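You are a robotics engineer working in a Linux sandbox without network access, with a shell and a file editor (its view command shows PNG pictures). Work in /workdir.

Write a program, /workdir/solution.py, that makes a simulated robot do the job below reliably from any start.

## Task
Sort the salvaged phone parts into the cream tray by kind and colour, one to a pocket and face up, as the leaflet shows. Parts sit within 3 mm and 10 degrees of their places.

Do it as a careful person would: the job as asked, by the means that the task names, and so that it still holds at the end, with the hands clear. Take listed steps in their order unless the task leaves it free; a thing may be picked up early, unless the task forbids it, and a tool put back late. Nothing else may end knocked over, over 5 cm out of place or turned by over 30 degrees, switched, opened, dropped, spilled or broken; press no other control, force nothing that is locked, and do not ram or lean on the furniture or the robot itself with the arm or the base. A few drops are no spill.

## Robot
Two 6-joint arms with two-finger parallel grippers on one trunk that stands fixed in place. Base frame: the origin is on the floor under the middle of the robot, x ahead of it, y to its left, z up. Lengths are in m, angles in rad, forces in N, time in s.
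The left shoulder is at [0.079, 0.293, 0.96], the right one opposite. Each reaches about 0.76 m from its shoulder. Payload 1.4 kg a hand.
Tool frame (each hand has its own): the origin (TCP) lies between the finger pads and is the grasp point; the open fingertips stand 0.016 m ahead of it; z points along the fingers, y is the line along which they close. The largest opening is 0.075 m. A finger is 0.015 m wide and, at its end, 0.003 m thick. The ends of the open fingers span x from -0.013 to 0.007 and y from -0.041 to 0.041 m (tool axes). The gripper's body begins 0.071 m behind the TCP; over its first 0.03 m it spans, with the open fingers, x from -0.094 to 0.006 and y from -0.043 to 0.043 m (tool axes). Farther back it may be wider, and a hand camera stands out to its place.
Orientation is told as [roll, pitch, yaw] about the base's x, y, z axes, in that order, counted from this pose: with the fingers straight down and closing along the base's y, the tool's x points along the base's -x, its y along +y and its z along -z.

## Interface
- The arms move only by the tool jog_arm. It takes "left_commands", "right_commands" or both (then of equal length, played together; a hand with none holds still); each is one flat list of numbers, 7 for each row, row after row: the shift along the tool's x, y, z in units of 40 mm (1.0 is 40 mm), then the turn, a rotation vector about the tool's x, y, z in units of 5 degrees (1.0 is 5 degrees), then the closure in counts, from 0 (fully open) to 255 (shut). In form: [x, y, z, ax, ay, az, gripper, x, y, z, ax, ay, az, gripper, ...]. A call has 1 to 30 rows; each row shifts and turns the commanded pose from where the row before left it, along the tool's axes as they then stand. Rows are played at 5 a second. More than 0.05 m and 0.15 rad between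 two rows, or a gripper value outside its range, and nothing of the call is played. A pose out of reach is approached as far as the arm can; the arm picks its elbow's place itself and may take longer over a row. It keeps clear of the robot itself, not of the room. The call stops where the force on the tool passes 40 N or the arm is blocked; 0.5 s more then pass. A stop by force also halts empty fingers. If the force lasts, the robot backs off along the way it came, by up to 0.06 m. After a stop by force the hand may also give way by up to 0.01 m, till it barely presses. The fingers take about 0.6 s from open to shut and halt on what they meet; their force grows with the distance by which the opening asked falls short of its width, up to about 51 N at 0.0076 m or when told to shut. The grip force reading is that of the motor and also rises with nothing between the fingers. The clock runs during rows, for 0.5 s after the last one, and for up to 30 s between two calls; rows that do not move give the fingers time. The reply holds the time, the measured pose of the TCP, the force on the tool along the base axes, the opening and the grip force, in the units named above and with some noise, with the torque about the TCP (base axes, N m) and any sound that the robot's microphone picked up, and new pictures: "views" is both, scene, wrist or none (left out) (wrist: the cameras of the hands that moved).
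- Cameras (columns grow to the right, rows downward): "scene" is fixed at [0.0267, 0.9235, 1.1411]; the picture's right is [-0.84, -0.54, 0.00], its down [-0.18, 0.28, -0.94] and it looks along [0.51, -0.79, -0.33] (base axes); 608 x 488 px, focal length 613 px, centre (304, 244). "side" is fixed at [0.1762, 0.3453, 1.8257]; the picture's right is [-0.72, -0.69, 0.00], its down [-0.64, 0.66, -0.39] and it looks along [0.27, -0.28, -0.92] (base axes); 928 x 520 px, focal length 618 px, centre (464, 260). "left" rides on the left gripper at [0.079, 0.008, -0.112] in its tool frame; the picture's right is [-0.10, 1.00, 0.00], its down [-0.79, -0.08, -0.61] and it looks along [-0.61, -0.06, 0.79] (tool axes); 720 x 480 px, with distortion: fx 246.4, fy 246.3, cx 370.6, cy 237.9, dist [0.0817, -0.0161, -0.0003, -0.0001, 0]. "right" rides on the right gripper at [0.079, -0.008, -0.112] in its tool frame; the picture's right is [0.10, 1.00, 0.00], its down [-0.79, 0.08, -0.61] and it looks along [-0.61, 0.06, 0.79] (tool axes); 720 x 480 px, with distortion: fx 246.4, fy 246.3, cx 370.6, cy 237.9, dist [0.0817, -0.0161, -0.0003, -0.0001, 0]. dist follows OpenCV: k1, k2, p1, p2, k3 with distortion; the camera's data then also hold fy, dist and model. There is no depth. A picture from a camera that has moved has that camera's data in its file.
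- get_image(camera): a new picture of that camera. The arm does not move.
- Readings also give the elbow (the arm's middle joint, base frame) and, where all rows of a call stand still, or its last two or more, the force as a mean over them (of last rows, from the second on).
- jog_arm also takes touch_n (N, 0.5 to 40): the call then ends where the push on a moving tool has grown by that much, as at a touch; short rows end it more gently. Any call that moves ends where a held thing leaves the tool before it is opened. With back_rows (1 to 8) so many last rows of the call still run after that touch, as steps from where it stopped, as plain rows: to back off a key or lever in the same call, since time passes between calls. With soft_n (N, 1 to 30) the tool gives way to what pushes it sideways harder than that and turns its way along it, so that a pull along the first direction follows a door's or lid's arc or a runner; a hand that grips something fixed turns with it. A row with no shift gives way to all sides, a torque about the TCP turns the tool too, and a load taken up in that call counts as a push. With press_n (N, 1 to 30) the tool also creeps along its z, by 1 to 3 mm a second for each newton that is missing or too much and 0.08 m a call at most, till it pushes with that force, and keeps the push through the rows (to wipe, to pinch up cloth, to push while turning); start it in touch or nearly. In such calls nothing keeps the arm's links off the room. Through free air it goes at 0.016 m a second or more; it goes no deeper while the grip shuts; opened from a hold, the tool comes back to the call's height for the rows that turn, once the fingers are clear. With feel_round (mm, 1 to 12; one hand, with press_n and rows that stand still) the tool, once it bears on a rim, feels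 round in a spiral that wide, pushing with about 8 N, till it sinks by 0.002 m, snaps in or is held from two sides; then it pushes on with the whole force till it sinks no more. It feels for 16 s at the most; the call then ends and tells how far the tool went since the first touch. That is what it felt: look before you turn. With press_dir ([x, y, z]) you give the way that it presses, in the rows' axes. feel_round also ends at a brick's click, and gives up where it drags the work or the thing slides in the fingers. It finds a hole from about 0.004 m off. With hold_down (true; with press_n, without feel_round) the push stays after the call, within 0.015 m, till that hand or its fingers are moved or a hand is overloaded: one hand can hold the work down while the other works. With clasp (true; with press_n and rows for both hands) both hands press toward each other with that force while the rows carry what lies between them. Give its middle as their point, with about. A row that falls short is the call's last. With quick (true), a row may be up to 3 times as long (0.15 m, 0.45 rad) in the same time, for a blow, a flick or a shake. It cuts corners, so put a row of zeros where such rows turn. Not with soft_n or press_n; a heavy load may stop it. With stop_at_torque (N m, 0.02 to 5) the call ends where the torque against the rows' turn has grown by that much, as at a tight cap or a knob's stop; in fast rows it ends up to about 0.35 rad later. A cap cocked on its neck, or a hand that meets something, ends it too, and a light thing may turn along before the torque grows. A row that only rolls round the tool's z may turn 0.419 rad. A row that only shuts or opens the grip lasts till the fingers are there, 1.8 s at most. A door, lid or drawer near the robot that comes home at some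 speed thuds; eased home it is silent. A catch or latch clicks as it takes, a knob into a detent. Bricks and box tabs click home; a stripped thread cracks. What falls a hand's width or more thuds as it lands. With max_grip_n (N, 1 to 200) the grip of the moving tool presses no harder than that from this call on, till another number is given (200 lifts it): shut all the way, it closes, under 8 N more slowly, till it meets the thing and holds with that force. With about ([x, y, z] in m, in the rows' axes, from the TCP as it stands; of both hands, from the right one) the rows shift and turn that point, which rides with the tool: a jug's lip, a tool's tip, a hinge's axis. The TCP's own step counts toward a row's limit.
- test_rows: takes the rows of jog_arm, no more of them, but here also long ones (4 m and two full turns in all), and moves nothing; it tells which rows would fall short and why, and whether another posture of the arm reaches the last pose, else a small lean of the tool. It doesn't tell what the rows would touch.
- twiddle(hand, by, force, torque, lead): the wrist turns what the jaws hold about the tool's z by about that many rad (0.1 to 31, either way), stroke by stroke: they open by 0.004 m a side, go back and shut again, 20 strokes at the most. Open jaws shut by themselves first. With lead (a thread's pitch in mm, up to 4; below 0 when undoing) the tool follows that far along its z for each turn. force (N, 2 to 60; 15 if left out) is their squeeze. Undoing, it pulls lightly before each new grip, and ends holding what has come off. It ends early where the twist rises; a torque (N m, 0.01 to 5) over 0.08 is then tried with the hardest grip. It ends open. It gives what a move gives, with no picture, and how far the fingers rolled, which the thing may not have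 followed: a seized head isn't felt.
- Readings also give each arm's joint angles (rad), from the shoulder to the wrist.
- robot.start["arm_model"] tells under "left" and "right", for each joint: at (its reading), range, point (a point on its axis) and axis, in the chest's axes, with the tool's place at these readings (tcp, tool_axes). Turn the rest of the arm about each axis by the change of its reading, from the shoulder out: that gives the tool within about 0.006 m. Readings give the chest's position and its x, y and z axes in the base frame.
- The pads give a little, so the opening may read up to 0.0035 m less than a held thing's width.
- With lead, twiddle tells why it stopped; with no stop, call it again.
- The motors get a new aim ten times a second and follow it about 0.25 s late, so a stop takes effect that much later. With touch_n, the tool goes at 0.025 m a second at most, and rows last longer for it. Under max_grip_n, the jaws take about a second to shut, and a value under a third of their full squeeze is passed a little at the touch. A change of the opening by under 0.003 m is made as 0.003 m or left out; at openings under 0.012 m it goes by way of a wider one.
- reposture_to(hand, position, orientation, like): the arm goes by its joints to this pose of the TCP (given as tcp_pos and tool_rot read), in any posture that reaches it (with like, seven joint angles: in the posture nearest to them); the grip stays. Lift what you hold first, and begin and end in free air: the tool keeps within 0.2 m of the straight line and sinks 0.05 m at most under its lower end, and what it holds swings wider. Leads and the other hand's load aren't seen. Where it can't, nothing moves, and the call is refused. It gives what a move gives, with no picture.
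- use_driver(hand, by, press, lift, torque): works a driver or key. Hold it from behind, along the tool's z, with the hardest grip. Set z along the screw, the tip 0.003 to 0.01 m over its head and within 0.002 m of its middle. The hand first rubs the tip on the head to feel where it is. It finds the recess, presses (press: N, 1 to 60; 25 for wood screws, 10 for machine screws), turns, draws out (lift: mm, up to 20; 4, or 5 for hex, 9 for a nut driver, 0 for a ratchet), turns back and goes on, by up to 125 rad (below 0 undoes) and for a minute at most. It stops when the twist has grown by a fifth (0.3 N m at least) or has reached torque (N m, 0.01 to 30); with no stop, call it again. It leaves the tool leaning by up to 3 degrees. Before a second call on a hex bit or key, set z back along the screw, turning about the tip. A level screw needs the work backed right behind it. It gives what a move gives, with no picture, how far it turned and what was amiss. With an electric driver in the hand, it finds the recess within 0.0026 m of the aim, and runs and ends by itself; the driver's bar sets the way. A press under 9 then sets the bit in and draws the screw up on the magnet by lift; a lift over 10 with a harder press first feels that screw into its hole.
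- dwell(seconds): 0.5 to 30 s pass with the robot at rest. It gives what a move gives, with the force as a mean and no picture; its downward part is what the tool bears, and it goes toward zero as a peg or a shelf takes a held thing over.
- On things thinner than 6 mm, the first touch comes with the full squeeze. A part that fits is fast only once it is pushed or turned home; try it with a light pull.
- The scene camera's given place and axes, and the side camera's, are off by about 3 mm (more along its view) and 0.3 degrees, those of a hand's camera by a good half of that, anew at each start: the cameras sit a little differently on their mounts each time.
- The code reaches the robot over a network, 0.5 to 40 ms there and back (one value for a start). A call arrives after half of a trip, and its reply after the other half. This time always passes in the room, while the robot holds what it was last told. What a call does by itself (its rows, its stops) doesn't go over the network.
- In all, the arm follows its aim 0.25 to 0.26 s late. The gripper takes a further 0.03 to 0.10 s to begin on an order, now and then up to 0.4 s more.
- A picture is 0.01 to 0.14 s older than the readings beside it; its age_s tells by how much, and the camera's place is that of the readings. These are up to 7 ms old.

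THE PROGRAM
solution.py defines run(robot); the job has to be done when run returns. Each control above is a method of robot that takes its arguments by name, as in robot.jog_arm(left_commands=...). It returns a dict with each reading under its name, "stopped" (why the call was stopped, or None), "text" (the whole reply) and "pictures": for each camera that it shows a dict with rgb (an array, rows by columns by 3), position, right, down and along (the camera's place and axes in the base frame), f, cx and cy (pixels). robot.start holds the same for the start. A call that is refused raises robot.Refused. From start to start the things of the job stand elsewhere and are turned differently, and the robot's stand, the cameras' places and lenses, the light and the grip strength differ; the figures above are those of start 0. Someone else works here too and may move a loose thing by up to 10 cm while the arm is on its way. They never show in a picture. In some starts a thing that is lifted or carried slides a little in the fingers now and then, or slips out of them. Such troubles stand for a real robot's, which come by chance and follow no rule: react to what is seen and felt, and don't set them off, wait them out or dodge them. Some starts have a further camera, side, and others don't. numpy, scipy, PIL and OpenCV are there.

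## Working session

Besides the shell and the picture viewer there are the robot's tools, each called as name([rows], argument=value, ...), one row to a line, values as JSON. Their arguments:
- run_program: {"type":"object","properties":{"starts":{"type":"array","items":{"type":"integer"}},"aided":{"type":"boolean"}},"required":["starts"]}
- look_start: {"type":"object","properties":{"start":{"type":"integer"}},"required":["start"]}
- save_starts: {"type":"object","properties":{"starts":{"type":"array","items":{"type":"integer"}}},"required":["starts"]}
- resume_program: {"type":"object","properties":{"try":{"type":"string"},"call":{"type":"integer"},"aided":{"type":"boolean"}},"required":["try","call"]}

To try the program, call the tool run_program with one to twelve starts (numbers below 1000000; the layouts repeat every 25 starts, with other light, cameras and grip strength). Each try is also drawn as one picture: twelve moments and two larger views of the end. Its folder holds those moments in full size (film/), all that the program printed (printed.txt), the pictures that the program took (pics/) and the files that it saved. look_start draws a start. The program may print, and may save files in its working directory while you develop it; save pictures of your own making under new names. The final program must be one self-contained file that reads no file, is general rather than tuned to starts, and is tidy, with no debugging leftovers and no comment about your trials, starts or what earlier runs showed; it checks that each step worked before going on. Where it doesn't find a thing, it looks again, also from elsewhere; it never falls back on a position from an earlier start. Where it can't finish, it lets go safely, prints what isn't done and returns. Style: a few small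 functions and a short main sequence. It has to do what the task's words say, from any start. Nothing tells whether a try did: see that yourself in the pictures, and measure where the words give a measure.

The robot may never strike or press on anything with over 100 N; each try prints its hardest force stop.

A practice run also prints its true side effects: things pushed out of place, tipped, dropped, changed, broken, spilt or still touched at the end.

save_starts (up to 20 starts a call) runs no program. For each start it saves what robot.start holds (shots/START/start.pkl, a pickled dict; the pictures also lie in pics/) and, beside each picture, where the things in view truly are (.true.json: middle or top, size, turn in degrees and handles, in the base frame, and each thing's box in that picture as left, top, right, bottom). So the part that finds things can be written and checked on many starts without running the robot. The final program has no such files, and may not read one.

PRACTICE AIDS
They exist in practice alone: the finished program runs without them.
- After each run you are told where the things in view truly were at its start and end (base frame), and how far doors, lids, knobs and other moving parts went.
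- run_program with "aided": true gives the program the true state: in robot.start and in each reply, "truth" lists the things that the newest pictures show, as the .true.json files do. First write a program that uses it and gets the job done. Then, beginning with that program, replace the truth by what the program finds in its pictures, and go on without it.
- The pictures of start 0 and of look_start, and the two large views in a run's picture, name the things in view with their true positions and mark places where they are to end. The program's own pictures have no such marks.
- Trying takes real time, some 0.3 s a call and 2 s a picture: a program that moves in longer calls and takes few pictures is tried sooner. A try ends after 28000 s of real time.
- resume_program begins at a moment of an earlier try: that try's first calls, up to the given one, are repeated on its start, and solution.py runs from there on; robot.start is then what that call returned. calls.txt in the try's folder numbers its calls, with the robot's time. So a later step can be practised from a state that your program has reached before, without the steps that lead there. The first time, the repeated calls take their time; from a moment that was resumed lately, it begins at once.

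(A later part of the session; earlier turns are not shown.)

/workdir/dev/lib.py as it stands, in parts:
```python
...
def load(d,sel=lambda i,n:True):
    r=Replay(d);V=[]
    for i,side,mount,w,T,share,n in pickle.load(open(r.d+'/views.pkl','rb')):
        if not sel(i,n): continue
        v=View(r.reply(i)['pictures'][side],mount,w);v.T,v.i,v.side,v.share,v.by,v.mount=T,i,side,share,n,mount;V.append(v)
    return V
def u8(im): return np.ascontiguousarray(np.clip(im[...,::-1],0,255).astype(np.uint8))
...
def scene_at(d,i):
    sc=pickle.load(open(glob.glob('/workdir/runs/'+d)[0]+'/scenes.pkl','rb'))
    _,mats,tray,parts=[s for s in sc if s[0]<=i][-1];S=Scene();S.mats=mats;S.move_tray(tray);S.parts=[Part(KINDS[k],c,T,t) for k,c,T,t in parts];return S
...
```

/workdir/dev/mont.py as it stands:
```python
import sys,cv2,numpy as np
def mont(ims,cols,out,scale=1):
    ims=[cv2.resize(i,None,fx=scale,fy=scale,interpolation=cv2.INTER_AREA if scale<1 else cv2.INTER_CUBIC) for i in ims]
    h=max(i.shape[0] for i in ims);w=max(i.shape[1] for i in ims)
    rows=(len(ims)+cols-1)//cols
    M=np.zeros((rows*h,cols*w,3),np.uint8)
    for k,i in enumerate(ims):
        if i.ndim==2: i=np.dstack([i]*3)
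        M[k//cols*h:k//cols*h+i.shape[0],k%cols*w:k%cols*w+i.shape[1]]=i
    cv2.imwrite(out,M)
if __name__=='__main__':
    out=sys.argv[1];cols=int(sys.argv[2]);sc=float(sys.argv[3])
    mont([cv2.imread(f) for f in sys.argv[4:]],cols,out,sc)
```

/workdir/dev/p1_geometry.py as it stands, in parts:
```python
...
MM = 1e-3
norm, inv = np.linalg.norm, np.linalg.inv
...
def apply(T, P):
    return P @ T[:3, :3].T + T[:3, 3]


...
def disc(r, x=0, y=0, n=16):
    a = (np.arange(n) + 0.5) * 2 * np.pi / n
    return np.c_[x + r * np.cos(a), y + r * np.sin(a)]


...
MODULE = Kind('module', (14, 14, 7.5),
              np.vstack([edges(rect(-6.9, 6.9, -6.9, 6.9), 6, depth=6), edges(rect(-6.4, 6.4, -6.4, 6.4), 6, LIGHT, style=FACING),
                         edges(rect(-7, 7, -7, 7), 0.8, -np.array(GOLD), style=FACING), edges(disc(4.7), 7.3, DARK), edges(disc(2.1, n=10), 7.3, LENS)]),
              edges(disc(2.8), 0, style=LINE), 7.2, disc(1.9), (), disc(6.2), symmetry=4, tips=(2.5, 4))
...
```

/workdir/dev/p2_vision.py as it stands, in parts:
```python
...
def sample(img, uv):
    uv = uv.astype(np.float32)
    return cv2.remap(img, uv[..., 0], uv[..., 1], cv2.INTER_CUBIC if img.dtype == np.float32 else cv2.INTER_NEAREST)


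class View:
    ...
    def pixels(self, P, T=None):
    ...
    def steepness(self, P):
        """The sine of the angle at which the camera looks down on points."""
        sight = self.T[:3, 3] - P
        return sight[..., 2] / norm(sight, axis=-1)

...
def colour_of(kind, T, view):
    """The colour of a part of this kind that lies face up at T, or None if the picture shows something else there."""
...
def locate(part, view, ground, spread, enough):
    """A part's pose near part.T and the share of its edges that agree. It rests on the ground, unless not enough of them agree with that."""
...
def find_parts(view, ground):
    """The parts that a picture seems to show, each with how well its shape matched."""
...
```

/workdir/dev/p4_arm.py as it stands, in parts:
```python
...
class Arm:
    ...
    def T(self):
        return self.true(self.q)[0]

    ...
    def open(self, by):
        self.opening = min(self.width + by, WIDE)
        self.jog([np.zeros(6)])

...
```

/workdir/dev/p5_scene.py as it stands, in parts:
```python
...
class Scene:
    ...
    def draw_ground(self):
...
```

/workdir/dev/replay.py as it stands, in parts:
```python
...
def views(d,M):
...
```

```bash
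cd /workdir/dev; cat p5_scene.py p6_plan.py
```

```text
# ---------------------------------------------------------------- what is known of the table

SURE = 0.25
WORK_AREA = 0.5  # how far to either side of the tray parts are looked for


class Scene:
    def __init__(self):
        self.tray, self.pockets = np.eye(4), [replace(pocket) for pocket in POCKETS]
        self.parts, self.examined, self.mats, self.surveys = [], [], {}, 0
        self.draw_ground()

    def draw_ground(self):
        self.ground = np.full(MAP, TABLE, np.float32)
        layers = [(poly, T, z) for T in self.mats.values() for poly, z in ((MAT, MAT_TOP), (RIBS[0], RIB_TOP), (RIBS[1], RIB_TOP))]
        layers += [(RIM, self.tray, 0.01), (FLOOR, self.tray, 0)] + [(poly, self.tray, 0.008) for poly in DIVIDERS]
        for pocket in self.pockets:
            x, y = np.array(pocket.kind.size[:2]) / 2
            layers += [(rect(-x - 3, x + 3, -y - 3, y + 3), pocket.T, WALL), (rect(-x - 1, x + 1, -y - 1, y + 1), pocket.T, 0)]
        for poly, T, z in layers:
            paint(self.ground, poly, T, z)

    def height(self, p):
        return self.ground[cells(p)]

    def in_tray(self, T):
        return (abs((inv(self.tray) @ T)[:2, 3]) < RIM.max(0) * MM).all()

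    def move_tray(self, T):
        for thing in self.pockets + [part for part in self.parts if self.in_tray(part.T)]:
            thing.T = T @ inv(self.tray) @ thing.T
        self.tray = T
        self.draw_ground()

    def locate(self, part, view, spread):
        return locate(part, view, self.ground, spread, 0.5 if self.in_tray(part.T) else 0.7 if part.kind is MODULE else 0.55)

    def seated_unknown(self, view):
        """Parts that seem to lie in pockets that were taken for empty, as find_parts gives them."""
        pockets = [pocket for pocket in self.pockets if not self.filling(pocket) and view.shows_well(pocket)]
        shares = [fit(pocket.edges, pocket.T, [view], RESTING, (5, 3, 2, 1.5))[1] for pocket in pockets]
        return [(replace(pocket, trust=share ** 2), share) for pocket, share in zip(pockets, shares) if share > 0.5]

    def notice(self, view):
        """Adds the parts in a picture. Of two in one place the better sighting stays, and of each sort only the best are taken as sure."""
        for part, score in self.seated_unknown(view) + find_parts(view, self.ground):
            if abs(part.T[1, 3]) < WORK_AREA and not any(other.hides(part) and other.trust > part.trust for other in self.parts):
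                part.T, share = self.locate(part, view, 0.001)
                part.colour, part.trust = colour_of(part.kind, part.T, view), share * max(score, share)
                if part.colour and part.trust > (SURE if any(gap(part.T, T) < 0.03 for T in self.examined) else 0.15):
                    self.parts.append(part)
        for part in sorted(self.forget(lambda part: True), key=lambda part: -part.trust):
            if not any(other.hides(part) for other in self.parts):
                if sum(map(part.like, self.parts)) >= sum(map(part.like, POCKETS)):
                    part.trust = min(part.trust, SURE)
                self.parts.append(part)

    def forget(self, which):
        gone = list(filter(which, self.loose()))
        self.parts = [part for part in self.parts if part not in gone]
        return gone

    def heights(self, without):
        """The ground with the other parts on it."""
        heights = self.ground.copy()
        for part in self.parts:
            if part is not without and part.trust > SURE:
                top = apply(part.T, part.layer(part.kind.size[2]))
                np.maximum.at(heights, cells(top), top[:, 2].astype(np.float32))
        return heights

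    def rooms(self, T):
        """How far beside a part the fingers may come down. In the tray they must not get outside a pocket's walls."""
        return (0.002,) if self.in_tray(T) else (0.005, 0.003)

    def filling(self, pocket):
        return next((part for part in self.parts if part.trust > SURE and part.fills(pocket)), None)

    def count(self, part):
        return sum(other.like(part) and other.trust > SURE for other in self.parts)

    def loose(self):
        seated = [self.filling(pocket) for pocket in self.pockets]
        return [part for part in self.parts if part not in seated]

    def in_the_way(self, part, pocket):
        """A loose part that lies on this part or its pocket, or close beside them."""
        return next((other for other in self.loose() if other is not part and other.trust > SURE and (
            other.touches(pocket, 6) or other.touches(part, 6) and other.kind.size[2] > part.kind.size[2])), None)

    def cover(self):
        """A module on or beside a rib, where it might lie on another part."""
        modules = [part for part in self.loose() if part.kind is MODULE and part.trust > SURE and not self.in_tray(part.T)
                   and np.isclose(self.height(apply(part.T, part.layer(0, 12))), RIB_TOP).any()]
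        return max(modules, key=lambda part: part.T[2, 3], default=None)

    def landmarks(self):
        pairs = [(self.filling(pocket), pocket) for pocket in self.pockets]
        return np.vstack([placed(part.T, part.edges[::3]) if part else placed(pocket.T, pocket.kind.mark) for part, pocket in pairs])

    def dark_patches(self):
        """The outlines of the labels and parts in the pockets, in the tray's frame."""
        shapes = [pocket.kind.tinted if self.filling(pocket) else pocket.kind.mark[:, :2] / MM for pocket in self.pockets]
        return [shape + pocket.T[:2, 3] / MM for shape, pocket in zip(shapes, POCKETS)]


# ---------------------------------------------------------------- choosing grips

HOVER = 0.03
LEANS = np.radians([-27, -20, -12, 0, 8, 16, 22, 27, 32, 36, 39, 43, 50])
PAD = np.array([(0.007 - u * (0.015 + 0.022 * t), 0, 0.016 - 0.001 * u - 0.029 * t)
                for u in np.linspace(0, 1, 31) for t in np.linspace(0, 0.4, 25)])  # the end of a finger's pad, in the tool's frame
RESTS = sorted(product((-0.155, -0.1, -0.03), np.arange(-0.36, 0.4, 0.035)), key=lambda p: abs(p[1]) + 2 * p[0])  # where parts may wait


@dataclass
class Grip:
    arm: Arm
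    kind: Kind
    lean: float
    quarter: int  # quarter turns of the hand against the part

    @property
    def width(self):
        return self.kind.size[1 - self.quarter % 2] * MM

    def on(self, T, slide=0):
        """The hand's pose on a part at T, with the middle of what the slanting fingertips touch at the part's gripping point."""
        kind, across = self.kind, self.quarter % 2
        H = hand([0, 0, 0], 0, self.lean)
        x, _, z = apply(H, PAD).T
        touching = x[z < z.min() + (3 if kind is MODULE else 2.5) * MM]
        if kind is MODULE or T[2, 2] > 0.97:
            middle = np.array([0, 0, kind.size[2] * MM / 2])
            T = level(apply(T, middle) - middle, heading(T))
        point = level(np.r_[kind.grip_at, 0] * np.eye(3)[across] * MM, self.quarter * np.pi / 2)
        return T @ point @ pose([slide - (touching.min() + touching.max()) / 2, 0, kind.tips[0] * MM - z.min()]) @ H

    def headroom(self, heights, H, room):
        """The least height of the fingers over what lies under them, as they close from room beside the part."""
        t, u, v = np.meshgrid([0, 0.06, 0.15, 0.3, 0.5, 0.8], np.linspace(0, 1, 12), np.linspace(0, 1, 7))
        x, y = 0.008 - u * (0.017 + 0.022 * t), self.width / 2 + 0.001 + v * (room + 0.003 + 0.0055 * t)
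        P = apply(H, np.vstack([np.stack([x, side * y, 0.016 - 0.03 * t], -1).reshape(-1, 3) for side in (1, -1)]))
        return (P[:, 2] - heights[cells(P)]).min()

    def around(self, T, heights, rooms):
        """For picking a part up: a price, the hand's pose, how far what lies there holds the hand up, and the room beside each finger."""
        options = []
        for room, slide in product(rooms, (0, -0.003, 0.003)):
            H = self.on(T, slide)
            lift = max(0, -self.headroom(heights, H, room))
            too_high = max(0, apply(inv(T) @ raised(H, lift), PAD)[:, 2].min() - self.kind.tips[1] * MM)
            options.append((100 * lift + 1000 * too_high + 150 * (0.005 - room) + 100 * abs(slide), H, lift, room))
        return min(options, key=lambda option: option[0])


def hovering(H):
    """The pose over H in which the fingers are clear of everything and the camera has a fair view of what lies under them."""
    return raised(H, max(0, HOVER - apply(H, PAD)[:, 2].min(), 0.1 - apply(H, CAMERA)[2]))


def grips(arms, kind, T, surroundings=None, across=False, exact=False):
    """The grips with which a part can be set down at T or, given its surroundings, picked up there, with their prices."""
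    found = {}
    for arm, lean, quarter in product(arms, LEANS, range(0, 4, 1 if across or kind.symmetry > 1 else 2)):
        grip = Grip(arm, kind, lean, quarter)
        H = grip.on(T)
        if (strain := arm.strain(H)) < np.inf and arm.strain(hovering(H)) < np.inf:
            key = arm, lean, quarter * (kind.symmetry == 1)
            price = strain + lean ** 2 / 2 + 0.4 * (lean < 0) + (3 + 12 * exact) * max(0, lean - 0.62) + 0.1 * arm.parked + key[2] % 2
            if surroundings:
                face_on = unit(apply(hovering(H), CAMERA) - T[:3, 3]) @ T[:3, 2]
                price += grip.around(T, *surroundings)[0] + 20 * (H[:3, 1] @ T[:3, 2]) ** 2 + 10 * max(0, 0.55 - face_on)
            found[key] = min(found.get(key, (np.inf,)), (price, grip), key=lambda f: f[0])
    return found


def link(picks, places):
    """The cheapest way to carry a part: its price, and the grips as they stand to the part at the two ends."""
    ways = [(picks[key][0] + places[key][0], picks[key][1], places[key][1]) for key in picks if key in places]
    return min(ways, key=lambda way: way[0], default=(np.inf, None, None))


def free_rests(heights):
    """Level places with room around them, on the table or a mat."""
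    around = (np.c_[disc(0.034, n=60), np.zeros(60)] * np.linspace(0, 1, 12)[:, None, None]).reshape(-1, 3)
    grounds = [(p, heights[cells(around + [*p, 0])]) for p in RESTS]
    return [pose([*p, z[0]]) for p, z in grounds if np.ptp(z) < MM and z[0] < -2 * MM]


def plan(arms, scene, part, pocket):
    """The next move toward a pocket, or aside if that is None: two grips and where it ends. Where one grip won't do, it ends on the table."""
    kind, heights = part.kind, scene.heights(part)
    here = heights, scene.rooms(part.T)
    across = kind.symmetry == 1 and min((price for price, _ in grips(arms, kind, part.T, here).values()), default=np.inf) > 2.5
    picks, places = grips(arms, kind, part.T, here, across), grips(arms, kind, pocket.T, exact=True) if pocket else {}
    best = *link(picks, places), pocket
    rests = [T for T in free_rests(heights) if gap(T, part.T) > 0.03 and (pocket or abs(T[1, 3]) > 0.07)]
    for tried, rest in enumerate(sorted(rests, key=lambda T: 0 if pocket else gap(T, part.T) + T[0, 3])[:8]):
        if best[0] < 3.5 + tried or not picks:
            break
        for yaw in np.radians(range(0, 360 // kind.symmetry, 45)):
            spot = replace(part, T=rest @ level([0, 0, 0], yaw))
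            there = grips(arms, kind, spot.T, None, across)
            price, *first = link(picks, there)
            best = min(best, (price + (link(there, places)[0] + 0.5 if pocket else 0), *first, spot), key=lambda way: way[0])
    return best[1:]
```

```bash
cd /workdir/dev; cat p7_moves.py log.py
```

```text
# ---------------------------------------------------------------- looking

def rise(arm):
    if (hovering(arm.T) - arm.T)[2, 3] < 0.008:
        return True
    if arm.joints(hovering(arm.T)) is None:
        return arm.step(np.array([0, -0.07, 0.02, 0, 0, 0]))
    return arm.go(hovering(arm.T))


def travel(arm, H):
    return rise(arm) and arm.go(hovering(H), 0.006)


def park(arm):
    if not arm.parked:
        rise(arm)
        arm.parked = arm.go(hand(arm.base + [0.3, 0.45 * arm.sign, 0.86]), 0.03)


def take_turn(arms, arm):
    for other in arms:
        if other is not arm:
            park(other)
    arm.parked = False


def observe(arm, scene):
    """A picture, placed by the tray if that is in sight. What the arm's errors can't explain is a shift of the tray."""
    view = arm.look()
    seen, share, H = arm.sight(view, scene.landmarks())
    if share is not None and share < FOUND and view.T[2, 3] > 0.07:
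        T = refind_tray(view, scene.tray, scene.dark_patches(), scene.landmarks())
        if T is not None:
            scene.move_tray(T)
            seen, share, H = arm.sight(view, scene.landmarks())
    view.placed = share is not None and share > FOUND
    if view.placed:
        if not arm.learn(view, seen, H):
            shift = flattened(arm.reckoned(view)) @ inv(flattened(seen))
            scene.move_tray(shift @ scene.tray)
            seen = shift @ seen
        arm.adopt(view, seen, H)
    return view


def track(part, view, scene, spread):
    """Updates a part's pose from a close picture. False if it isn't there. Glare may take its colour away, but gives it no other."""
    T, share = scene.locate(part, view, spread)
    found = share > (0.45 if part.kind is MODULE else 0.38) and colour_of(part.kind, T, view) in (part.colour, 'black', None)
    if found:
        part.T, part.trust = T, share * 0.8
    return found


def calibrate(arm):
    """Finds the tray with this arm's camera, and so where the hand truly is."""
    for x, y, z in ((0.42, 0.05 + 0.08 * arm.sign, 0.93), (0.40, 0.05, 0.86), (0.36, 0.1 * arm.sign, 0.9), (0.46, 0.14 * arm.sign, 0.9)):
        arm.go(hand(arm.base + [x, y, z], 0, 0.15), 0.02)
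        view = arm.look()
        T = find_tray(view) if arm.find_fingers(view) else None
        if T is not None:
            view.T = inv(T) @ view.T
            seen, share, H = arm.sight(view, MARKS)
            if share and share > FOUND and arm.learn(view, seen, H):
                return True
    return False


def look_down(arm, scene, spots, yaw=0, height=0.06):
    """Pictures from over these spots on the table."""
    views = []
    for x, y in spots:
        poses = [hovering(hand([max(x, arm.base[0] + 0.26), y, height], yaw, lean)) for lean in LEANS[LEANS >= 0]]
        H = min(poses, key=lambda H: arm.strain(H) + H[0, 2])
        if arm.strain(H) < np.inf and rise(arm):
            arm.opening = WIDE
            views += [observe(arm, scene)] if arm.go(H, 0.012) else []
    return views


def examine(arms, scene, T):
    """Looks closely at a place from three sides, and learns anew what lies there."""
    arm = arms[int(T[1, 3] < -0.04)]
    take_turn(arms, arm)
    views = [view for yaw in (0, 0.7, -0.7) for view in look_down(arm, scene, [T[:2, 3]], yaw, 0.04)]
    scene.forget(lambda part: gap(part.T, T) < 0.03)
    scene.examined.append(T)
    for view in views:
        scene.notice(view)


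def survey(arm, scene):
    """Looks over this arm's half of the table, each time from other places, for its mat and the parts."""
    shift, yaw = ((0, 0), (0.025, 0.6), (-0.025, -0.6))[scene.surveys % 3]
    rows = enumerate((0.03, 0.2, 0.36) if arm.sign > 0 else (-0.09, -0.26, -0.42))
    spots = [(x, y + shift) for k, y in rows for x in np.linspace(-0.17 - shift, 0.63 + arm.base[0] if k else 0.04, 4 if k else 3)[::(-1) ** k]]
    views = look_down(arm, scene, spots, yaw)
    mat = find_mat(views)
    if mat is not None:
        scene.mats[arm.side] = mat
        scene.draw_ground()
    for view in views:
        scene.notice(view)


def search_table(arms, scene):
    scene.forget(lambda part: True)
    for arm in sorted(arms, key=lambda arm: arm.parked):
        take_turn(arms, arm)
        survey(arm, scene)
    scene.surveys += 1


def check_tray(arms, scene):
    """Looks at each seated part again, and more closely where that leaves a doubt."""
    views = []
    for arm in sorted(arms, key=lambda arm: arm.parked):
        take_turn(arms, arm)
        spots = [apply(scene.tray, np.array([x, y, 0]))[:2] for y in ((0.11, 0.02) if arm.sign > 0 else (-0.1,)) for x in (-0.07, 0.04)]
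        views += look_down(arm, scene, spots)
    for pocket in scene.pockets:
        part = scene.filling(pocket)
        clear = sorted((view for view in views if view.placed and view.shows_well(pocket)), key=lambda view: gap(view.T, pocket.T))
        if part and not any(track(part, view, scene, 0.001) and part.fills(pocket) for view in clear[:3]):
            scene.parts.remove(part)
            examine(arms, scene, pocket.T)


# ---------------------------------------------------------------- moving parts

class Failed(Exception):
    pass


def need(condition, trouble):
    if not condition:
        raise Failed(trouble)


def holding(grip):
    return grip.arm.opening == 0 and abs(grip.arm.width - grip.width + 0.001) < 0.003


def in_hand(part, grip, view, guess):
    """The held part's pose in the tool's frame. It is looked for farther off if it seems to have slid."""
    view = copy(view)
    view.T, fits = grip.arm.mount, []
    for spread in (1, 4):
        sigma = np.array([0.001, 0.0005 / spread, 0.001, 0.015, 0.04, 0.015]) * spread
        fits.append(fit(part.edges, guess, [view], sigma, (5 * spread, 5, 3, 2, 1.5)))
    held, share, _ = fits[int(fits[1][1] > max(0.5, fits[0][1] + 0.12))]
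    need(share > 0.22, 'it is not seen in the hand')
    return held


def squared(held):
    """A part's pose in the tool's frame after the fingers have centred it and turned it square to their pads."""
    side = max((held[:3, i] * s for i in (0, 1) for s in (1, -1)), key=lambda axis: axis[1])
    return pose(held[:3, 3] * [1, 0, 1], turn(np.cross(side, [0, 1, 0])) @ held[:3, :3])


def pick(scene, part, grip):
    """Lifts a part and gives its pose in the hand."""
    arm = grip.arm
    _, H, lift, room = grip.around(part.T, scene.heights(part), scene.rooms(part.T))
    arm.opening = grip.width + 2 * room
    need(travel(arm, H), 'the hand did not get there')
    need(track(part, observe(arm, scene), scene, 0.004), 'it is not there')
    need(part in scene.loose(), 'it is in its pocket after all')
    for close in (False, True):
        if close and unit(apply(arm.T, CAMERA) - part.T[:3, 3]) @ part.T[:3, 2] > 0.45:
            track(part, observe(arm, scene), scene, 0.002)
        error = part.T[2, 3] - scene.height(part.T[:3, 3])
        if abs(error) < 0.004 and part.T[2, 2] > 0.997 and not scene.in_tray(part.T):
            part.T, arm.fix = raised(part.T, -error), raised(arm.fix, -error)
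        _, H, lift, _ = grip.around(part.T, scene.heights(part), [room])
        above, within = (0.003 * (lift > 0), 0.0003 + room / 4) if close else (0.01, 0.003)
        need(arm.settle(raised(H, lift + above), within, 0.001 + above / 5), 'the hand did not settle')
    for _ in range(3 * (lift > 0)):
        arm.go(raised(H, lift - 0.002 * (part.kind is not MODULE)), tries=1)
        if arm.miss(H)[2] + lift > -0.001:
            break
    held = squared(inv(arm.T) @ part.T)
    arm.shut()
    need(holding(grip), 'the fingers missed it')
    part.trust = 0
    need(rise(arm), 'it slipped')
    return held


def place(scene, part, grip, held, goal):
    """Lets the held part go as low over its goal as the fingers can, and looks how it lies."""
    arm, exact = grip.arm, goal in scene.pockets
    for higher in (0, 0.02, 0.04):
        H = raised(hovering(grip.on(goal.T)), higher)
        need(travel(arm, H) and holding(grip), 'it did not get there')
        view = observe(arm, scene)
        if seen := not exact or view.placed and gap(grip.on(goal.T), H) < 0.01:
            break
    need(seen, 'the tray is not seen')
    held, R = in_hand(part, grip, view, held), grip.on(goal.T)[:3, :3]
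    for attempt in range(6):
        above, within = 0.005 * (attempt == 0), 0.0009 + 0.0001 * attempt if exact else 0.005
        H = pose(goal.T[:3, 3] - R @ held[:3, 3], R)
        lowest = apply(H @ held, np.c_[part.outline() * MM, np.zeros(24)])[:, 2].min() - goal.T[2, 3]
        H = raised(H, max(0.0025 - grip.headroom(scene.heights(part), H, 0.004), 0.002 - lowest))
        if there := norm(arm.miss(H)[:2]) < within and abs(arm.miss(H)[2]) < (0.002 if exact else 0.003):
            break
        arm.settle(raised(H, above), 0.6 * within + above / 5, 0.0012 + above / 5)
        need(holding(grip), 'it slipped')
        if exact:
            observe(arm, scene)
    need(there, 'the hand did not settle')
    let_go(scene, part, arm, held)
    need(track(part, observe(arm, scene), scene, 0.002), 'it is not where it was put')


def let_go(scene, part, arm, held):
    part.T = flattened(arm.T @ held, scene.height((arm.T @ held)[:3, 3]))
    arm.open(0.007)
    rise(arm)


def put_down(scene, part, grip):
    """Sets down what the hand still holds, at a free place if it can get to one."""
    arm, heights = grip.arm, scene.heights(part)
    poses = [grip.on(T @ level([0, 0, 0], yaw)) for T in free_rests(heights)[:6] for yaw in np.radians(range(0, 360, 45))]
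    H = min(poses, key=arm.strain, default=arm.T)
    if arm.strain(H) < np.inf:
        travel(arm, H)
    arm.settle(raised(arm.T, 0.003 - grip.headroom(heights, arm.T, 0.003)), 0.005, 0.002)
    let_go(scene, part, arm, inv(grip.on(np.eye(4))))


def give_up(scene, part, grip):
    """Frees the hand after a mishap, and notes its pose so that the next try goes another way."""
    arm = grip.arm
    arm.mishaps.append(arm.T)
    if arm.opening == 0 and part.trust == 0 and arm.width > 0.005:
        put_down(scene, part, grip)
    elif arm.opening == 0:
        part.T = flattened(arm.T @ pose(TIP))
        arm.open(0.007)


def carry(arms, scene, part, pocket):
    """Takes a part one move toward its pocket, or aside. After a mishap it lets go safely and finds out where things are."""
    first, last, goal = plan(arms, scene, part, pocket if part.T[2, 2] > 0.95 else None)
    origin = part.T
    try:
        need(first, 'no grip reaches it')
        take_turn(arms, first.arm)
        place(scene, part, last, pick(scene, part, first), goal)
    except Failed as trouble:
        print(f'Trouble with a {part}: {trouble}.')
        if first:
            give_up(scene, part, last)
        find_again(arms, scene, part)
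    if not pocket and gap(part.T, origin) > 0.01:
        examine(arms, scene, origin)


def find_again(arms, scene, part):
    """Looks for a part where it was last, and failing that on the whole table."""
    if part in scene.loose():
        scene.parts.remove(part)
        known = scene.count(part)
        examine(arms, scene, part.T)
        if scene.count(part) <= known:
            search_table(arms, scene)


def fill(arms, scene, pocket):
    part = None
    for _ in range(10):
        if scene.filling(pocket) or scene.surveys > 8:
            return
        if part not in scene.loose():
            alike = [part for part in scene.loose() if part.like(pocket)]
            part = min(alike, key=lambda part: gap(part.T, pocket.T) - 20 * min(part.trust, 0.33), default=None)
        if part and part.trust <= SURE:
            examine(arms, scene, part.T)
        elif other := scene.in_the_way(part, pocket) if part else pocket.kind is not MODULE and scene.cover():
            carry(arms, scene, other, None)
        elif part:
            carry(arms, scene, part, pocket)
        else:
            search_table(arms, scene)


def run(robot):
    scene, arms = Scene(), [Arm(robot, side) for side in ('left', 'right')]
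    for arm in arms:
        take_turn(arms, arm)
        if not calibrate(arm):
            print('Not done: the tray was not found, so no part was sorted.')
            return
        survey(arm, scene)
    scene.surveys += 1
    for _ in range(3):
        for pocket in scene.pockets:
            fill(arms, scene, pocket)
        check_tray(arms, scene)
        empty = [str(pocket) for pocket in scene.pockets if not scene.filling(pocket)]
        if not empty:
            break
    for arm in arms:
        park(arm)
    print(f'Not done: no {", ".join(empty)} in its pocket.' if empty else 'All parts are in their pockets.')


# ================================================================ development wrapper
import pickle, sys, time
np.set_printoptions(precision=1,suppress=True,linewidth=200)
class Cut(Exception): pass
class Recorder:
    def __init__(s,robot):
        s.r=robot;s.start=robot.start;s.Refused=robot.Refused;s.log=[];s.views=[];s.notes=open('notes.txt','w');s.scenes=[];s.locs=[];s.hands=[]
    def __getattr__(s,name):
        def call(**k):
            if len(s.log)>1500: raise Cut()
            o=getattr(s.r,name)(**k)
            s.log.append((name,k,{**o,'pictures':{c:{a:b for a,b in p.items() if a!='rgb'} for c,p in o.get('pictures',{}).items()}}))
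            if o.get("stopped"): note('   STOPPED',str(o['stopped'])[:150])
            elif 'sound' in o['text'] or 'heard' in o['text']: note('   SOUND',[l for l in o['text'].split('\n') if 'sound' in l or 'heard' in l])
            return o
        return call
    def save(s):
        pickle.dump((s.start,s.log),open('log.pkl','wb'))
        pickle.dump([(i,a.side,a.mount,w,v.T,getattr(v,'share',0),n) for i,a,w,v,n in s.views],open('views.pkl','wb'))
        pickle.dump((s.locs,s.hands),open('locs.pkl','wb'));pickle.dump(s.scenes,open('scenes.pkl','wb'));s.notes.close()
REC=None
def note(*a): print(len(REC.log),*a,file=REC.notes,flush=True)
def mm(T,O=np.eye(4)): return diff(T,O)*1e3
def wrap(owner,name):
    def deco(f):
        g=globals() if owner is None else None
        old=g[name] if g else getattr(owner,name)
        new=lambda *a,**k:f(old,*a,**k)
        g.__setitem__(name,new) if g else setattr(owner,name,new)
    return deco
class Light: pass
@wrap(Arm,'look')
def _(old,a):
    r=REC
    for k,e in enumerate(r.views[:-30]):
        if isinstance(e[3],View): l=Light();l.T=e[3].T;l.share=getattr(e[3],'share',0);r.views[k]=(*e[:3],l,e[4])
    v=old(a);v.i=len(r.log)-1;v.share=None
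    r.views.append((v.i,a,a.width,v,sys._getframe(3).f_code.co_name));return v
@wrap(Arm,'sight')
def _(old,a,v,L):
    o=old(a,v,L);v.share=o[1] and round(float(o[1]),2);v.jump='' if o[0] is None else mm(o[0],a.reckoned(v))[:3];return o
@wrap(Scene,'move_tray')
def _(old,s,T):
    note('TRAY MOVED',mm(T));old(s,T)
@wrap(None,'refind_tray')
def _(old,*a):
    t=time.time();o=old(*a);note('   refind',o is not None,'share',a[0].share,round(time.time()-t,1),'s view',a[0].i);return o
@wrap(None,'observe')
def _(old,a,s):
    v=old(a,s)
    if sys._getframe(2).f_code.co_name=='place': note('   obs',v.share,v.jump)
    return v
@wrap(Arm,'settle')
def _(old,a,T,*p,**k):
    n=len(REC.log);o=old(a,T,*p,**k);note('   settle',o,len(REC.log)-n,-a.miss(T)*1e3);return o
@wrap(Arm,'go')
def _(old,a,T,*p,**k):
    o=old(a,T,*p,**k)
    if not o: note('   go failed',a.joints(T) is None,-a.miss(T)*1e3)
    return o
@wrap(Arm,'shut')
def _(old,a):
    old(a);note('   shut',round(a.width*1e3,1),'tip',apply(a.T,TIP)*1e3)
@wrap(None,'locate')
def _(old,part,v,*p):
    kind,T=part.kind,part.T;S,s=old(part,v,*p)
    if sys._getframe(3).f_code.co_name=='notice': return S,s
    REC.locs.append((v.i,kind.name,part.colour,T,p[1],S,s));note('   locate',kind.name,colour_of(kind,S,v),'share',round(s,2),'moved',mm(S,T)[[0,1,2,5]],'z',round(S[2,3]*1e3,1),'tilt',round(np.degrees(np.arccos(min(1,S[2,2]))),1),'| loc',v.share,v.jump,'view',v.i);return S,s
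_fit=fit
@wrap(None,'fit')
def _(old,*a):
    global FITS
    FITS=FITS[-1:]+[old(*a)];return FITS[-1]
FITS=[]
@wrap(None,'in_hand')
def _(old,part,g,v,guess):
    REC.hands.append((v.i,part.kind.name,part.colour,guess))
    try: return old(part,g,v,guess)
    finally: note('   in hand',mm(FITS[0][0],guess),round(FITS[0][1],2),'wide',mm(FITS[1][0],guess)[[0,2,4]],round(FITS[1][1],2),'view',v.i)
@wrap(None,'plan')
def _(old,arms,scene,part,goal):
    t=time.time();o=a,b,end=old(arms,scene,part,goal)
    note('PLAN',part,mm(part.T),round(part.trust,2),a and (a.arm.side,round(np.degrees(a.lean)),a.quarter,b.quarter),'to',end is not None and mm(end.T)[[0,1,5]],'s',round(time.time()-t,1))
    REC.scenes.append((len(REC.log),dict(scene.mats),scene.tray,[(p.kind.name,p.colour,p.T,p.trust) for p in scene.parts]));return o
@wrap(None,'let_go')
def _(old,scene,part,arm,held):
    T=arm.T@held;g=min(scene.pockets,key=lambda p:gap(p.T,T))
    if scene.in_tray(T): note('   RELEASE',part,mm(T,g.T),'tip z',round(apply(arm.T,TIP)[2]*1e3,1))
    old(scene,part,arm,held)
@wrap(None,'place')
def _(old,scene,part,grip,held,goal):
    old(scene,part,grip,held,goal);note('   LIES',part,mm(part.T,goal.T),scene.in_tray(goal.T) and ('seated' if part not in scene.loose() else 'NOT SEATED'))
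@wrap(None,'need')
def _(old,c,t):
    if not c: note('FAILED',t)
    old(c,t)
@wrap(None,'survey')
def _(old,arm,scene):
    note('SURVEY',arm.side);old(arm,scene)
    note('   mats',{k:mm(T)[[0,1,5]] for k,T in scene.mats.items()})
    for p in scene.loose():
        if p.T[1,3]*arm.sign>-.03 and p.trust>.15: note('   seen',p,mm(p.T),round(p.trust,2))
@wrap(None,'examine')
def _(old,arms,scene,T):
    note('EXAMINE',mm(T)[:3]);old(arms,scene,T)
    for p in scene.parts:
        if gap(p.T,T)<.04 or gap(p.T,T)<.12 and p.trust>SURE and p in scene.loose(): note('   there',p,mm(p.T),round(p.trust,2),p not in scene.loose())
@wrap(None,'check_tray')
def _(old,arms,scene):
    note('CHECK');old(arms,scene)
    for k in scene.pockets:
        p=min(scene.parts,key=lambda p:gap(p.T,k.T));note('   FINAL',k,p,mm(p.T,k.T),round(p.trust,2),p.fills(k))
    note('   base',[(a.side,a.base*1e3,a.errors[0]*1e3) for a in arms])
@wrap(None,'run')
def _(old,robot):
    global REC
    REC=Recorder(robot);t=time.time()
    try: old(REC)
    except Cut: print('CUT')
    finally: note('END',round(time.time()-t),'s');REC.save()
```

```bash
cd /workdir/dev; cat lib.py; cat l12.py; cat k7.py; cat sm.sh nt.sh build.sh; ls /workdir; ls /workdir/runs 2>/dev/null | tail -50
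```

```text
import pickle,glob,time,sys,os
from mont import mont
from replay import Replay
exec(''.join(open(f).read() for f in sorted(glob.glob('/workdir/dev/p[0-9]_*.py'))))
np.set_printoptions(precision=1,suppress=True,linewidth=200)
def load(d,sel=lambda i,n:True):
    r=Replay(d);V=[]
    for i,side,mount,w,T,share,n in pickle.load(open(r.d+'/views.pkl','rb')):
        if not sel(i,n): continue
        v=View(r.reply(i)['pictures'][side],mount,w);v.T,v.i,v.side,v.share,v.by,v.mount=T,i,side,share,n,mount;V.append(v)
    return V
def u8(im): return np.ascontiguousarray(np.clip(im[...,::-1],0,255).astype(np.uint8))
def stitch(V,z=.004,shape=(521,1021)):
    best=None
    for v in V:
        im,ok=v.from_above(np.array([0,0,z]),shape)
        xs,ys=((np.arange(n)-n//2)*MM for n in shape);D=v.T[:3,3]-np.stack(np.broadcast_arrays(xs[:,None],ys,z),-1)
        w=ok*D[...,2]/norm(D,axis=2)**3
        if best is None: best,out=w,im*ok[...,None]
        m=w>best;out[m]=im[m];best=np.maximum(best,w)
    return u8(out[::-1,::-1])
def draw(im,v,E,T,c=(0,255,0),s=1):
    P=E[:,:3].copy();facing=((apply(inv(T),v.T[:3,3])-P)*np.cross(E[:,3:6],[0,0,1])).sum(1)>0;P[:,2]-=facing*E[:,6]
    for p in v.pixels(apply(T,P)): cv2.circle(im,tuple(((p+.5)*s-.5).round().astype(int)),0 if s<3 else 1,c,-1)
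def crop(v,p,half=45,s=4,models=()):
    im=u8(cv2.resize(v.lens['rgb'],None,fx=s,fy=s,interpolation=cv2.INTER_CUBIC))
    for E,T,c in models: draw(im,v,E,T,c,s)
    c=v.pixels(np.asarray(p));return cv2.getRectSubPix(im,(2*half*s,)*2,(float(round(c[0]*s)),float(round(c[1]*s))))
KINDS={k.name:k for k in (BOARD,HOLDER,BEZEL,MODULE)}
def scene_at(d,i):
    sc=pickle.load(open(glob.glob('/workdir/runs/'+d)[0]+'/scenes.pkl','rb'))
    _,mats,tray,parts=[s for s in sc if s[0]<=i][-1];S=Scene();S.mats=mats;S.move_tray(tray);S.parts=[Part(KINDS[k],c,T,t) for k,c,T,t in parts];return S
def tilt(T): return round(float(np.degrees(np.arccos(min(1,T[2,2])))),1)
from lib import *
d=sys.argv[1];ids=list(map(int,sys.argv[2:]));ims=[]
locs,hands=pickle.load(open('../runs/'+d+'/locs.pkl','rb'));L={l[0]:l for l in locs}
for v in load(d,lambda i,n:ids[0]<=i<=ids[1] if len(ids)==2 else i in ids):
    if v.i in L: im=crop(v,L[v.i][3][:3,3],42,4)
    else: im=crop(v,apply(v.T@inv(v.mount),np.array([0,0,.025])),56,3)
    cv2.putText(im,str(v.i),(3,14),0,.5,(255,255,255));ims.append(im)
mont(ims[:12],4,'m1.png')
from lib import *
for s in map(int,sys.argv[1:]):
    V=load('015_start%d'%s);sc=Scene();sc.mats=pickle.load(open(f'det{s}.pkl','rb'))[0];sc.draw_ground();t=time.time()
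    V=[v for v in V if v.T[2,3]<.25]
    for v in V: sc.notice(v)
    print(s,round(time.time()-t),len(sc.parts),'cover',sc.cover() and sc.cover().T[:3,3]*1e3)
    for k,n in((BOARD,6),(HOLDER,6),(BEZEL,4),(MODULE,4)):
        C=sorted([p for p in sc.parts if p.kind is k],key=lambda p:-p.trust)
        print('  ',k.name,len(C),' '.join(('| ' if j==n else '')+'%s(%d,%d,%.0f t%d)%d'%(p.colour[:3] if n==6 else '',*p.T[:3,3]*1e3,tilt(p.T),p.trust*100) for j,p in list(enumerate(C))[n-2-2*(k is MODULE):n+3]))
#!/bin/sh
# short summary
for d in /workdir/runs/$1; do echo "== $d"; grep "FAILED\|STOPPED\|SOUND\|NOT SEATED\|TRAY MOVED\|SURVEY\|EXAMINE\|CHECK\|END\|settle False\|go failed\|FINAL.*False" $d/notes.txt | sed 's/  */ /g; s/\[ /[/g' | cut -c1-110 | head -${2:-40}; done
#!/bin/sh
# usage: nt.sh run [from] [to]
grep -v "   seen\|settle True" /workdir/runs/$1/notes.txt | sed 's/  */ /g; s/\[ /[/g' | awk -v a=${2:-0} -v b=${3:-99999} '$1>=a && $1<=b' | cut -c1-150
cd /workdir/dev; cat p[0-9]_*.py $1 log.py > ../solution.py; python -m py_compile ../solution.py
__pycache__
dev
pics
runs
shots
solution.py
start0
003_start2
004_start2
005_start12
006_start2
007_start2
008_start2
009_start2
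010_start2
011_start2
012_start25
012_start26
013_start26
014_start26
015_start29
015_start35
015_start39
015_start43
015_start45
015_start47
016_start26
017_start26
018_start26
019_start26
020_start26
021_start26
022_start35
022_start43
023_start43
024_start43
025_start12
026_start60
026_start62
```

```bash
cd /workdir/dev; cat > m20.py <<'EOF'
from lib import *
import multiprocessing as mp
def job(a):
    d,lo,hi,step=a;out=[]
    V=load(d,lambda i,n:lo<=i<=hi and n in('look_down','observe','survey','examine','check_tray'))[::step]
    for v in V:
        if v.T[2,3]>.25: continue
        if d.startswith('015'):
            sc=Scene();sc.mats=pickle.load(open(f'det{d[9:]}.pkl','rb'))[0];sc.draw_ground()
        else:
            try: sc=scene_at(d,max(v.i,90))
            except IndexError: continue
        for part,score in find_parts(v,sc.ground):
            if part.kind is MODULE and abs(part.T[1,3])<.5:
                part.T,share=sc.locate(part,v,.001)
                c=colour_of(MODULE,part.T,v)
                g=np.stack(np.meshgrid(*[np.linspace(-10,10,41)]*2,[7.2],indexing='ij'),-1)[:,:,0]*MM
                patch=sample(v.img,v.pixels(apply(part.T,g)))
                out.append((d,v.i,part.T,share,score,c,patch,v.steepness(part.T[:3,3]),norm(v.T[:3,3]-part.T[:3,3])))
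    return out
if __name__=='__main__':
    jobs=[('026_start60',0,440,3),('026_start60',440,1500,8),('026_start62',0,800,3)]+[('015_start%d'%s,0,999,2) for s in (29,35,39,43,45,47)]
    with mp.Pool(2) as p: R=sum(p.map(job,jobs,1),[])
    pickle.dump(R,open('mods.pkl','wb'));print(len(R))
EOF
time OMP_NUM_THREADS=1 python m20.py
```

```text
0
real	0m1.238s
user	0m1.037s
sys	0m0.219s
```

```bash
cd /workdir/dev; python -c "
import pickle,collections
for d in ('026_start60','015_start29'):
    print(collections.Counter(e[-1] for e in pickle.load(open('../runs/'+d+'/views.pkl','rb'))))"
```

```text
Counter({'_': 434, 'run': 2})
Counter({'run': 24})
```

```bash
cd /workdir/dev; sed -i "s/ and n in('look_down','observe','survey','examine','check_tray'))/)/" m20.py; time OMP_NUM_THREADS=1 python m20.py
```

```text
464
real	6m11.778s
user	11m18.694s
sys	0m9.480s
```

```bash
cd /workdir/dev; cat > m21.py <<'EOF'
from lib import *
R=pickle.load(open('mods.pkl','rb'))
R=[r for r in R if r[5] and r[3]*max(r[3],r[4])>.15]
print(len(R))
R.sort(key=lambda r:r[3]*max(r[3],r[4]))
ims=[]
for k,r in enumerate(R[:192]):
    im=u8(cv2.resize(r[6],(96,96),interpolation=cv2.INTER_CUBIC)*1.3);cv2.putText(im,'%d %d'%(k,r[3]*100),(2,10),0,.35,(0,255,255));ims.append(im)
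mont(ims,16,'m1.png')
EOF
rm -f m1.png; python m21.py; cat mont.py
```

```text
153
import sys,cv2,numpy as np
def mont(ims,cols,out,scale=1):
    ims=[cv2.resize(i,None,fx=scale,fy=scale,interpolation=cv2.INTER_AREA if scale<1 else cv2.INTER_CUBIC) for i in ims]
    h=max(i.shape[0] for i in ims);w=max(i.shape[1] for i in ims)
    rows=(len(ims)+cols-1)//cols
    M=np.zeros((rows*h,cols*w,3),np.uint8)
    for k,i in enumerate(ims):
        if i.ndim==2: i=np.dstack([i]*3)
        M[k//cols*h:k//cols*h+i.shape[0],k%cols*w:k%cols*w+i.shape[1]]=i
    cv2.imwrite(out,M)
if __name__=='__main__':
    out=sys.argv[1];cols=int(sys.argv[2]);sc=float(sys.argv[3])
    mont([cv2.imread(f) for f in sys.argv[4:]],cols,out,sc)
```

View /workdir/dev/m1.png

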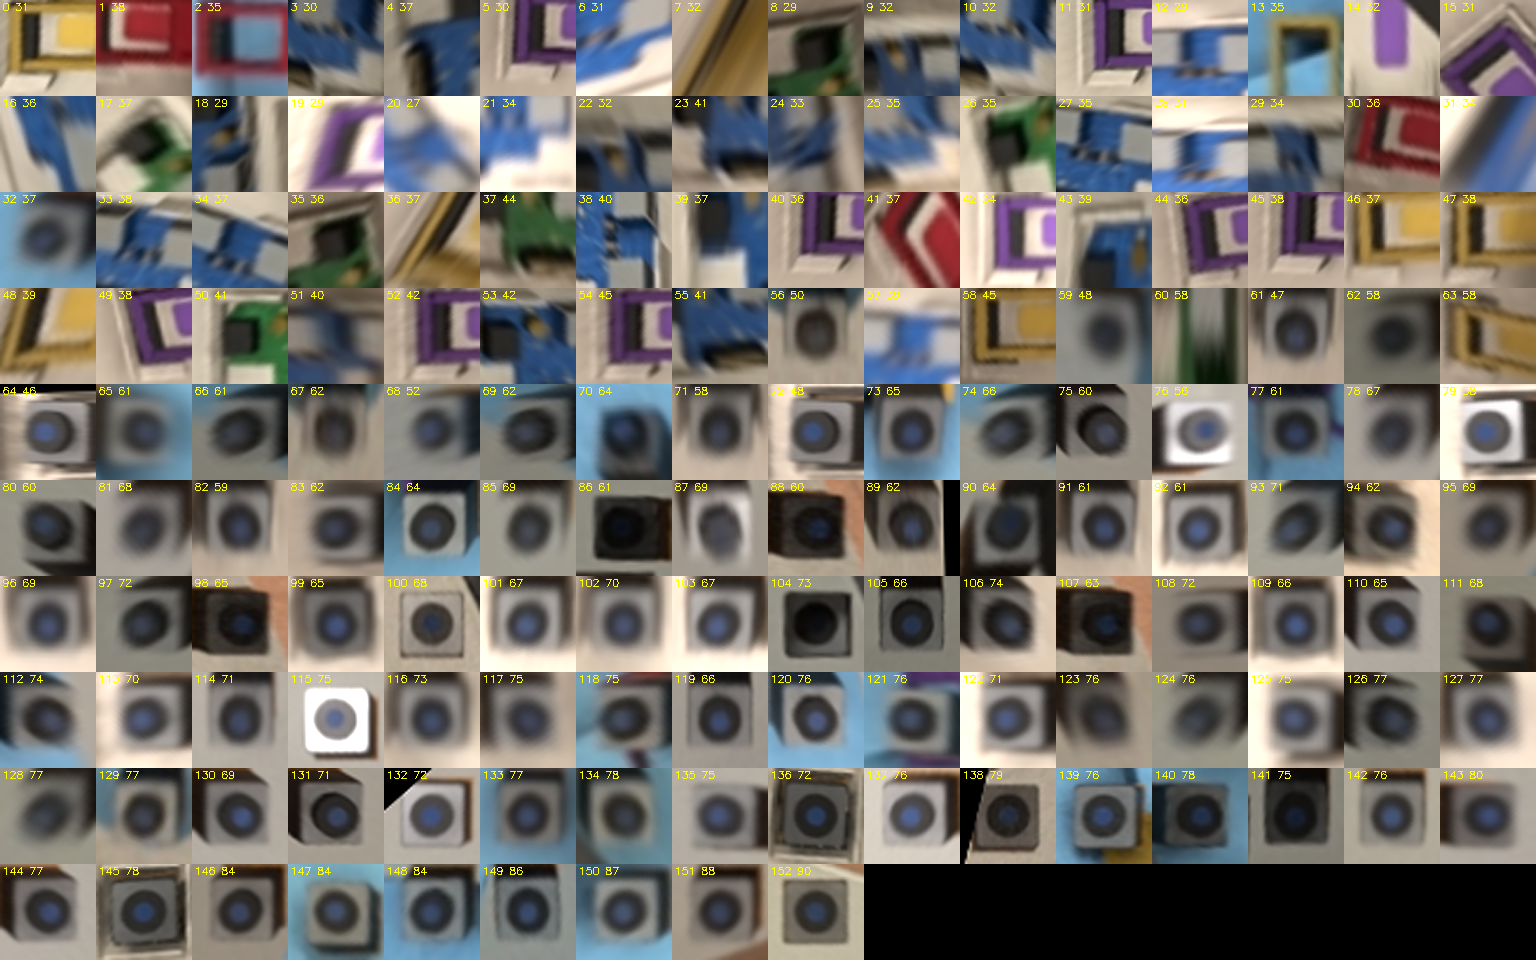

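```bash
cd /workdir/dev; cat > m22.py <<'EOF'
from lib import *
R=pickle.load(open('mods.pkl','rb'))
R=[r for r in R if r[5] and r[3]*max(r[3],r[4])>.15]
R.sort(key=lambda r:r[3]*max(r[3],r[4]))
F=[]
for k,r in enumerate(R):
    def logs(s): return np.log(np.maximum(sample(r[6],((s+10)*2)[None,:,::-1])[0],0)+12)
    lens,ring,body=(logs(disc(6.2)*f) for f in (.14,.55,.93))
    hue=lambda L:L[:,::2]-L[:,1:2]
    true=k in(32,56,59,61,62) or k>63
    F.append((true,k,ring.std(0).max(),body.std(0).max(),np.percentile(norm(hue(ring),axis=1),75),np.percentile(norm(hue(body),axis=1),75),(body.mean(1)>ring.mean(1)+.15).mean(),np.percentile(norm(hue(np.r_[ring,body]),axis=1),75)))
F=np.array(F);np.set_printoptions(precision=2)
for j,n in enumerate(['ring std','body std','ring hue','body hue','share body>ring','hue all']):
    a,b=F[F[:,0]==1,j+2],F[F[:,0]==0,j+2];print(n,'true',np.percentile(a,[0,5,50,90,97,100]),'false',np.percentile(b,[0,3,10,50,90,100]))
print(F[(F[:,0]==0)&(F[:,7]<.4)])
EOF
python m22.py
```

```text
ring std true [0.02 0.03 0.09 0.17 0.21 0.3 ] false [0.12 0.13 0.18 0.39 0.55 0.57]
body std true [0.   0.04 0.11 0.22 0.28 0.46] false [0.12 0.26 0.31 0.44 0.53 0.6 ]
ring hue true [0.03 0.04 0.07 0.12 0.15 0.35] false [0.23 0.26 0.31 0.49 0.64 1.  ]
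body hue true [0.   0.03 0.06 0.11 0.15 0.29] false [0.1  0.12 0.15 0.34 0.62 0.99]
share body>ring true [0.75 1.   1.   1.   1.   1.  ] false [0.12 0.25 0.38 0.62 0.84 1.  ]
hue all true [0.03 0.04 0.06 0.11 0.15 0.31] false [0.17 0.21 0.31 0.43 0.63 1.  ]
[[ 0.    2.    0.54  0.45  0.36  0.34  0.44  0.36]
 [ 0.    5.    0.36  0.52  0.45  0.17  0.81  0.31]
 [ 0.    8.    0.37  0.42  0.31  0.5   0.94  0.34]
 [ 0.    9.    0.38  0.45  0.23  0.15  0.62  0.17]
 [ 0.   11.    0.49  0.53  0.49  0.13  0.81  0.39]
 [ 0.   15.    0.34  0.46  0.41  0.18  0.69  0.32]
 [ 0.   18.    0.45  0.56  0.34  0.22  0.56  0.33]
 [ 0.   20.    0.15  0.27  0.42  0.21  0.69  0.38]
 [ 0.   21.    0.38  0.44  0.43  0.31  0.44  0.39]
 [ 0.   22.    0.39  0.44  0.27  0.15  0.5   0.22]
 [ 0.   24.    0.34  0.34  0.42  0.17  0.81  0.26]
 [ 0.   25.    0.12  0.41  0.3   0.34  0.56  0.32]
 [ 0.   28.    0.51  0.41  0.49  0.17  0.62  0.38]
 [ 0.   29.    0.4   0.38  0.38  0.12  0.94  0.3 ]
 [ 0.   35.    0.36  0.44  0.3   0.42  0.94  0.34]
 [ 0.   39.    0.42  0.6   0.25  0.23  0.62  0.25]
 [ 0.   40.    0.43  0.52  0.4   0.15  0.81  0.31]
 [ 0.   44.    0.34  0.45  0.46  0.3   0.69  0.38]
 [ 0.   45.    0.43  0.52  0.41  0.15  0.81  0.34]
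 [ 0.   49.    0.39  0.47  0.45  0.21  0.56  0.38]
 [ 0.   51.    0.22  0.25  0.26  0.11  0.69  0.2 ]
 [ 0.   52.    0.4   0.49  0.55  0.24  0.75  0.38]
 [ 0.   54.    0.4   0.49  0.54  0.24  0.75  0.38]
 [ 0.   57.    0.13  0.26  0.44  0.22  0.69  0.39]
 [ 0.   60.    0.33  0.52  0.39  0.36  0.25  0.38]]
```

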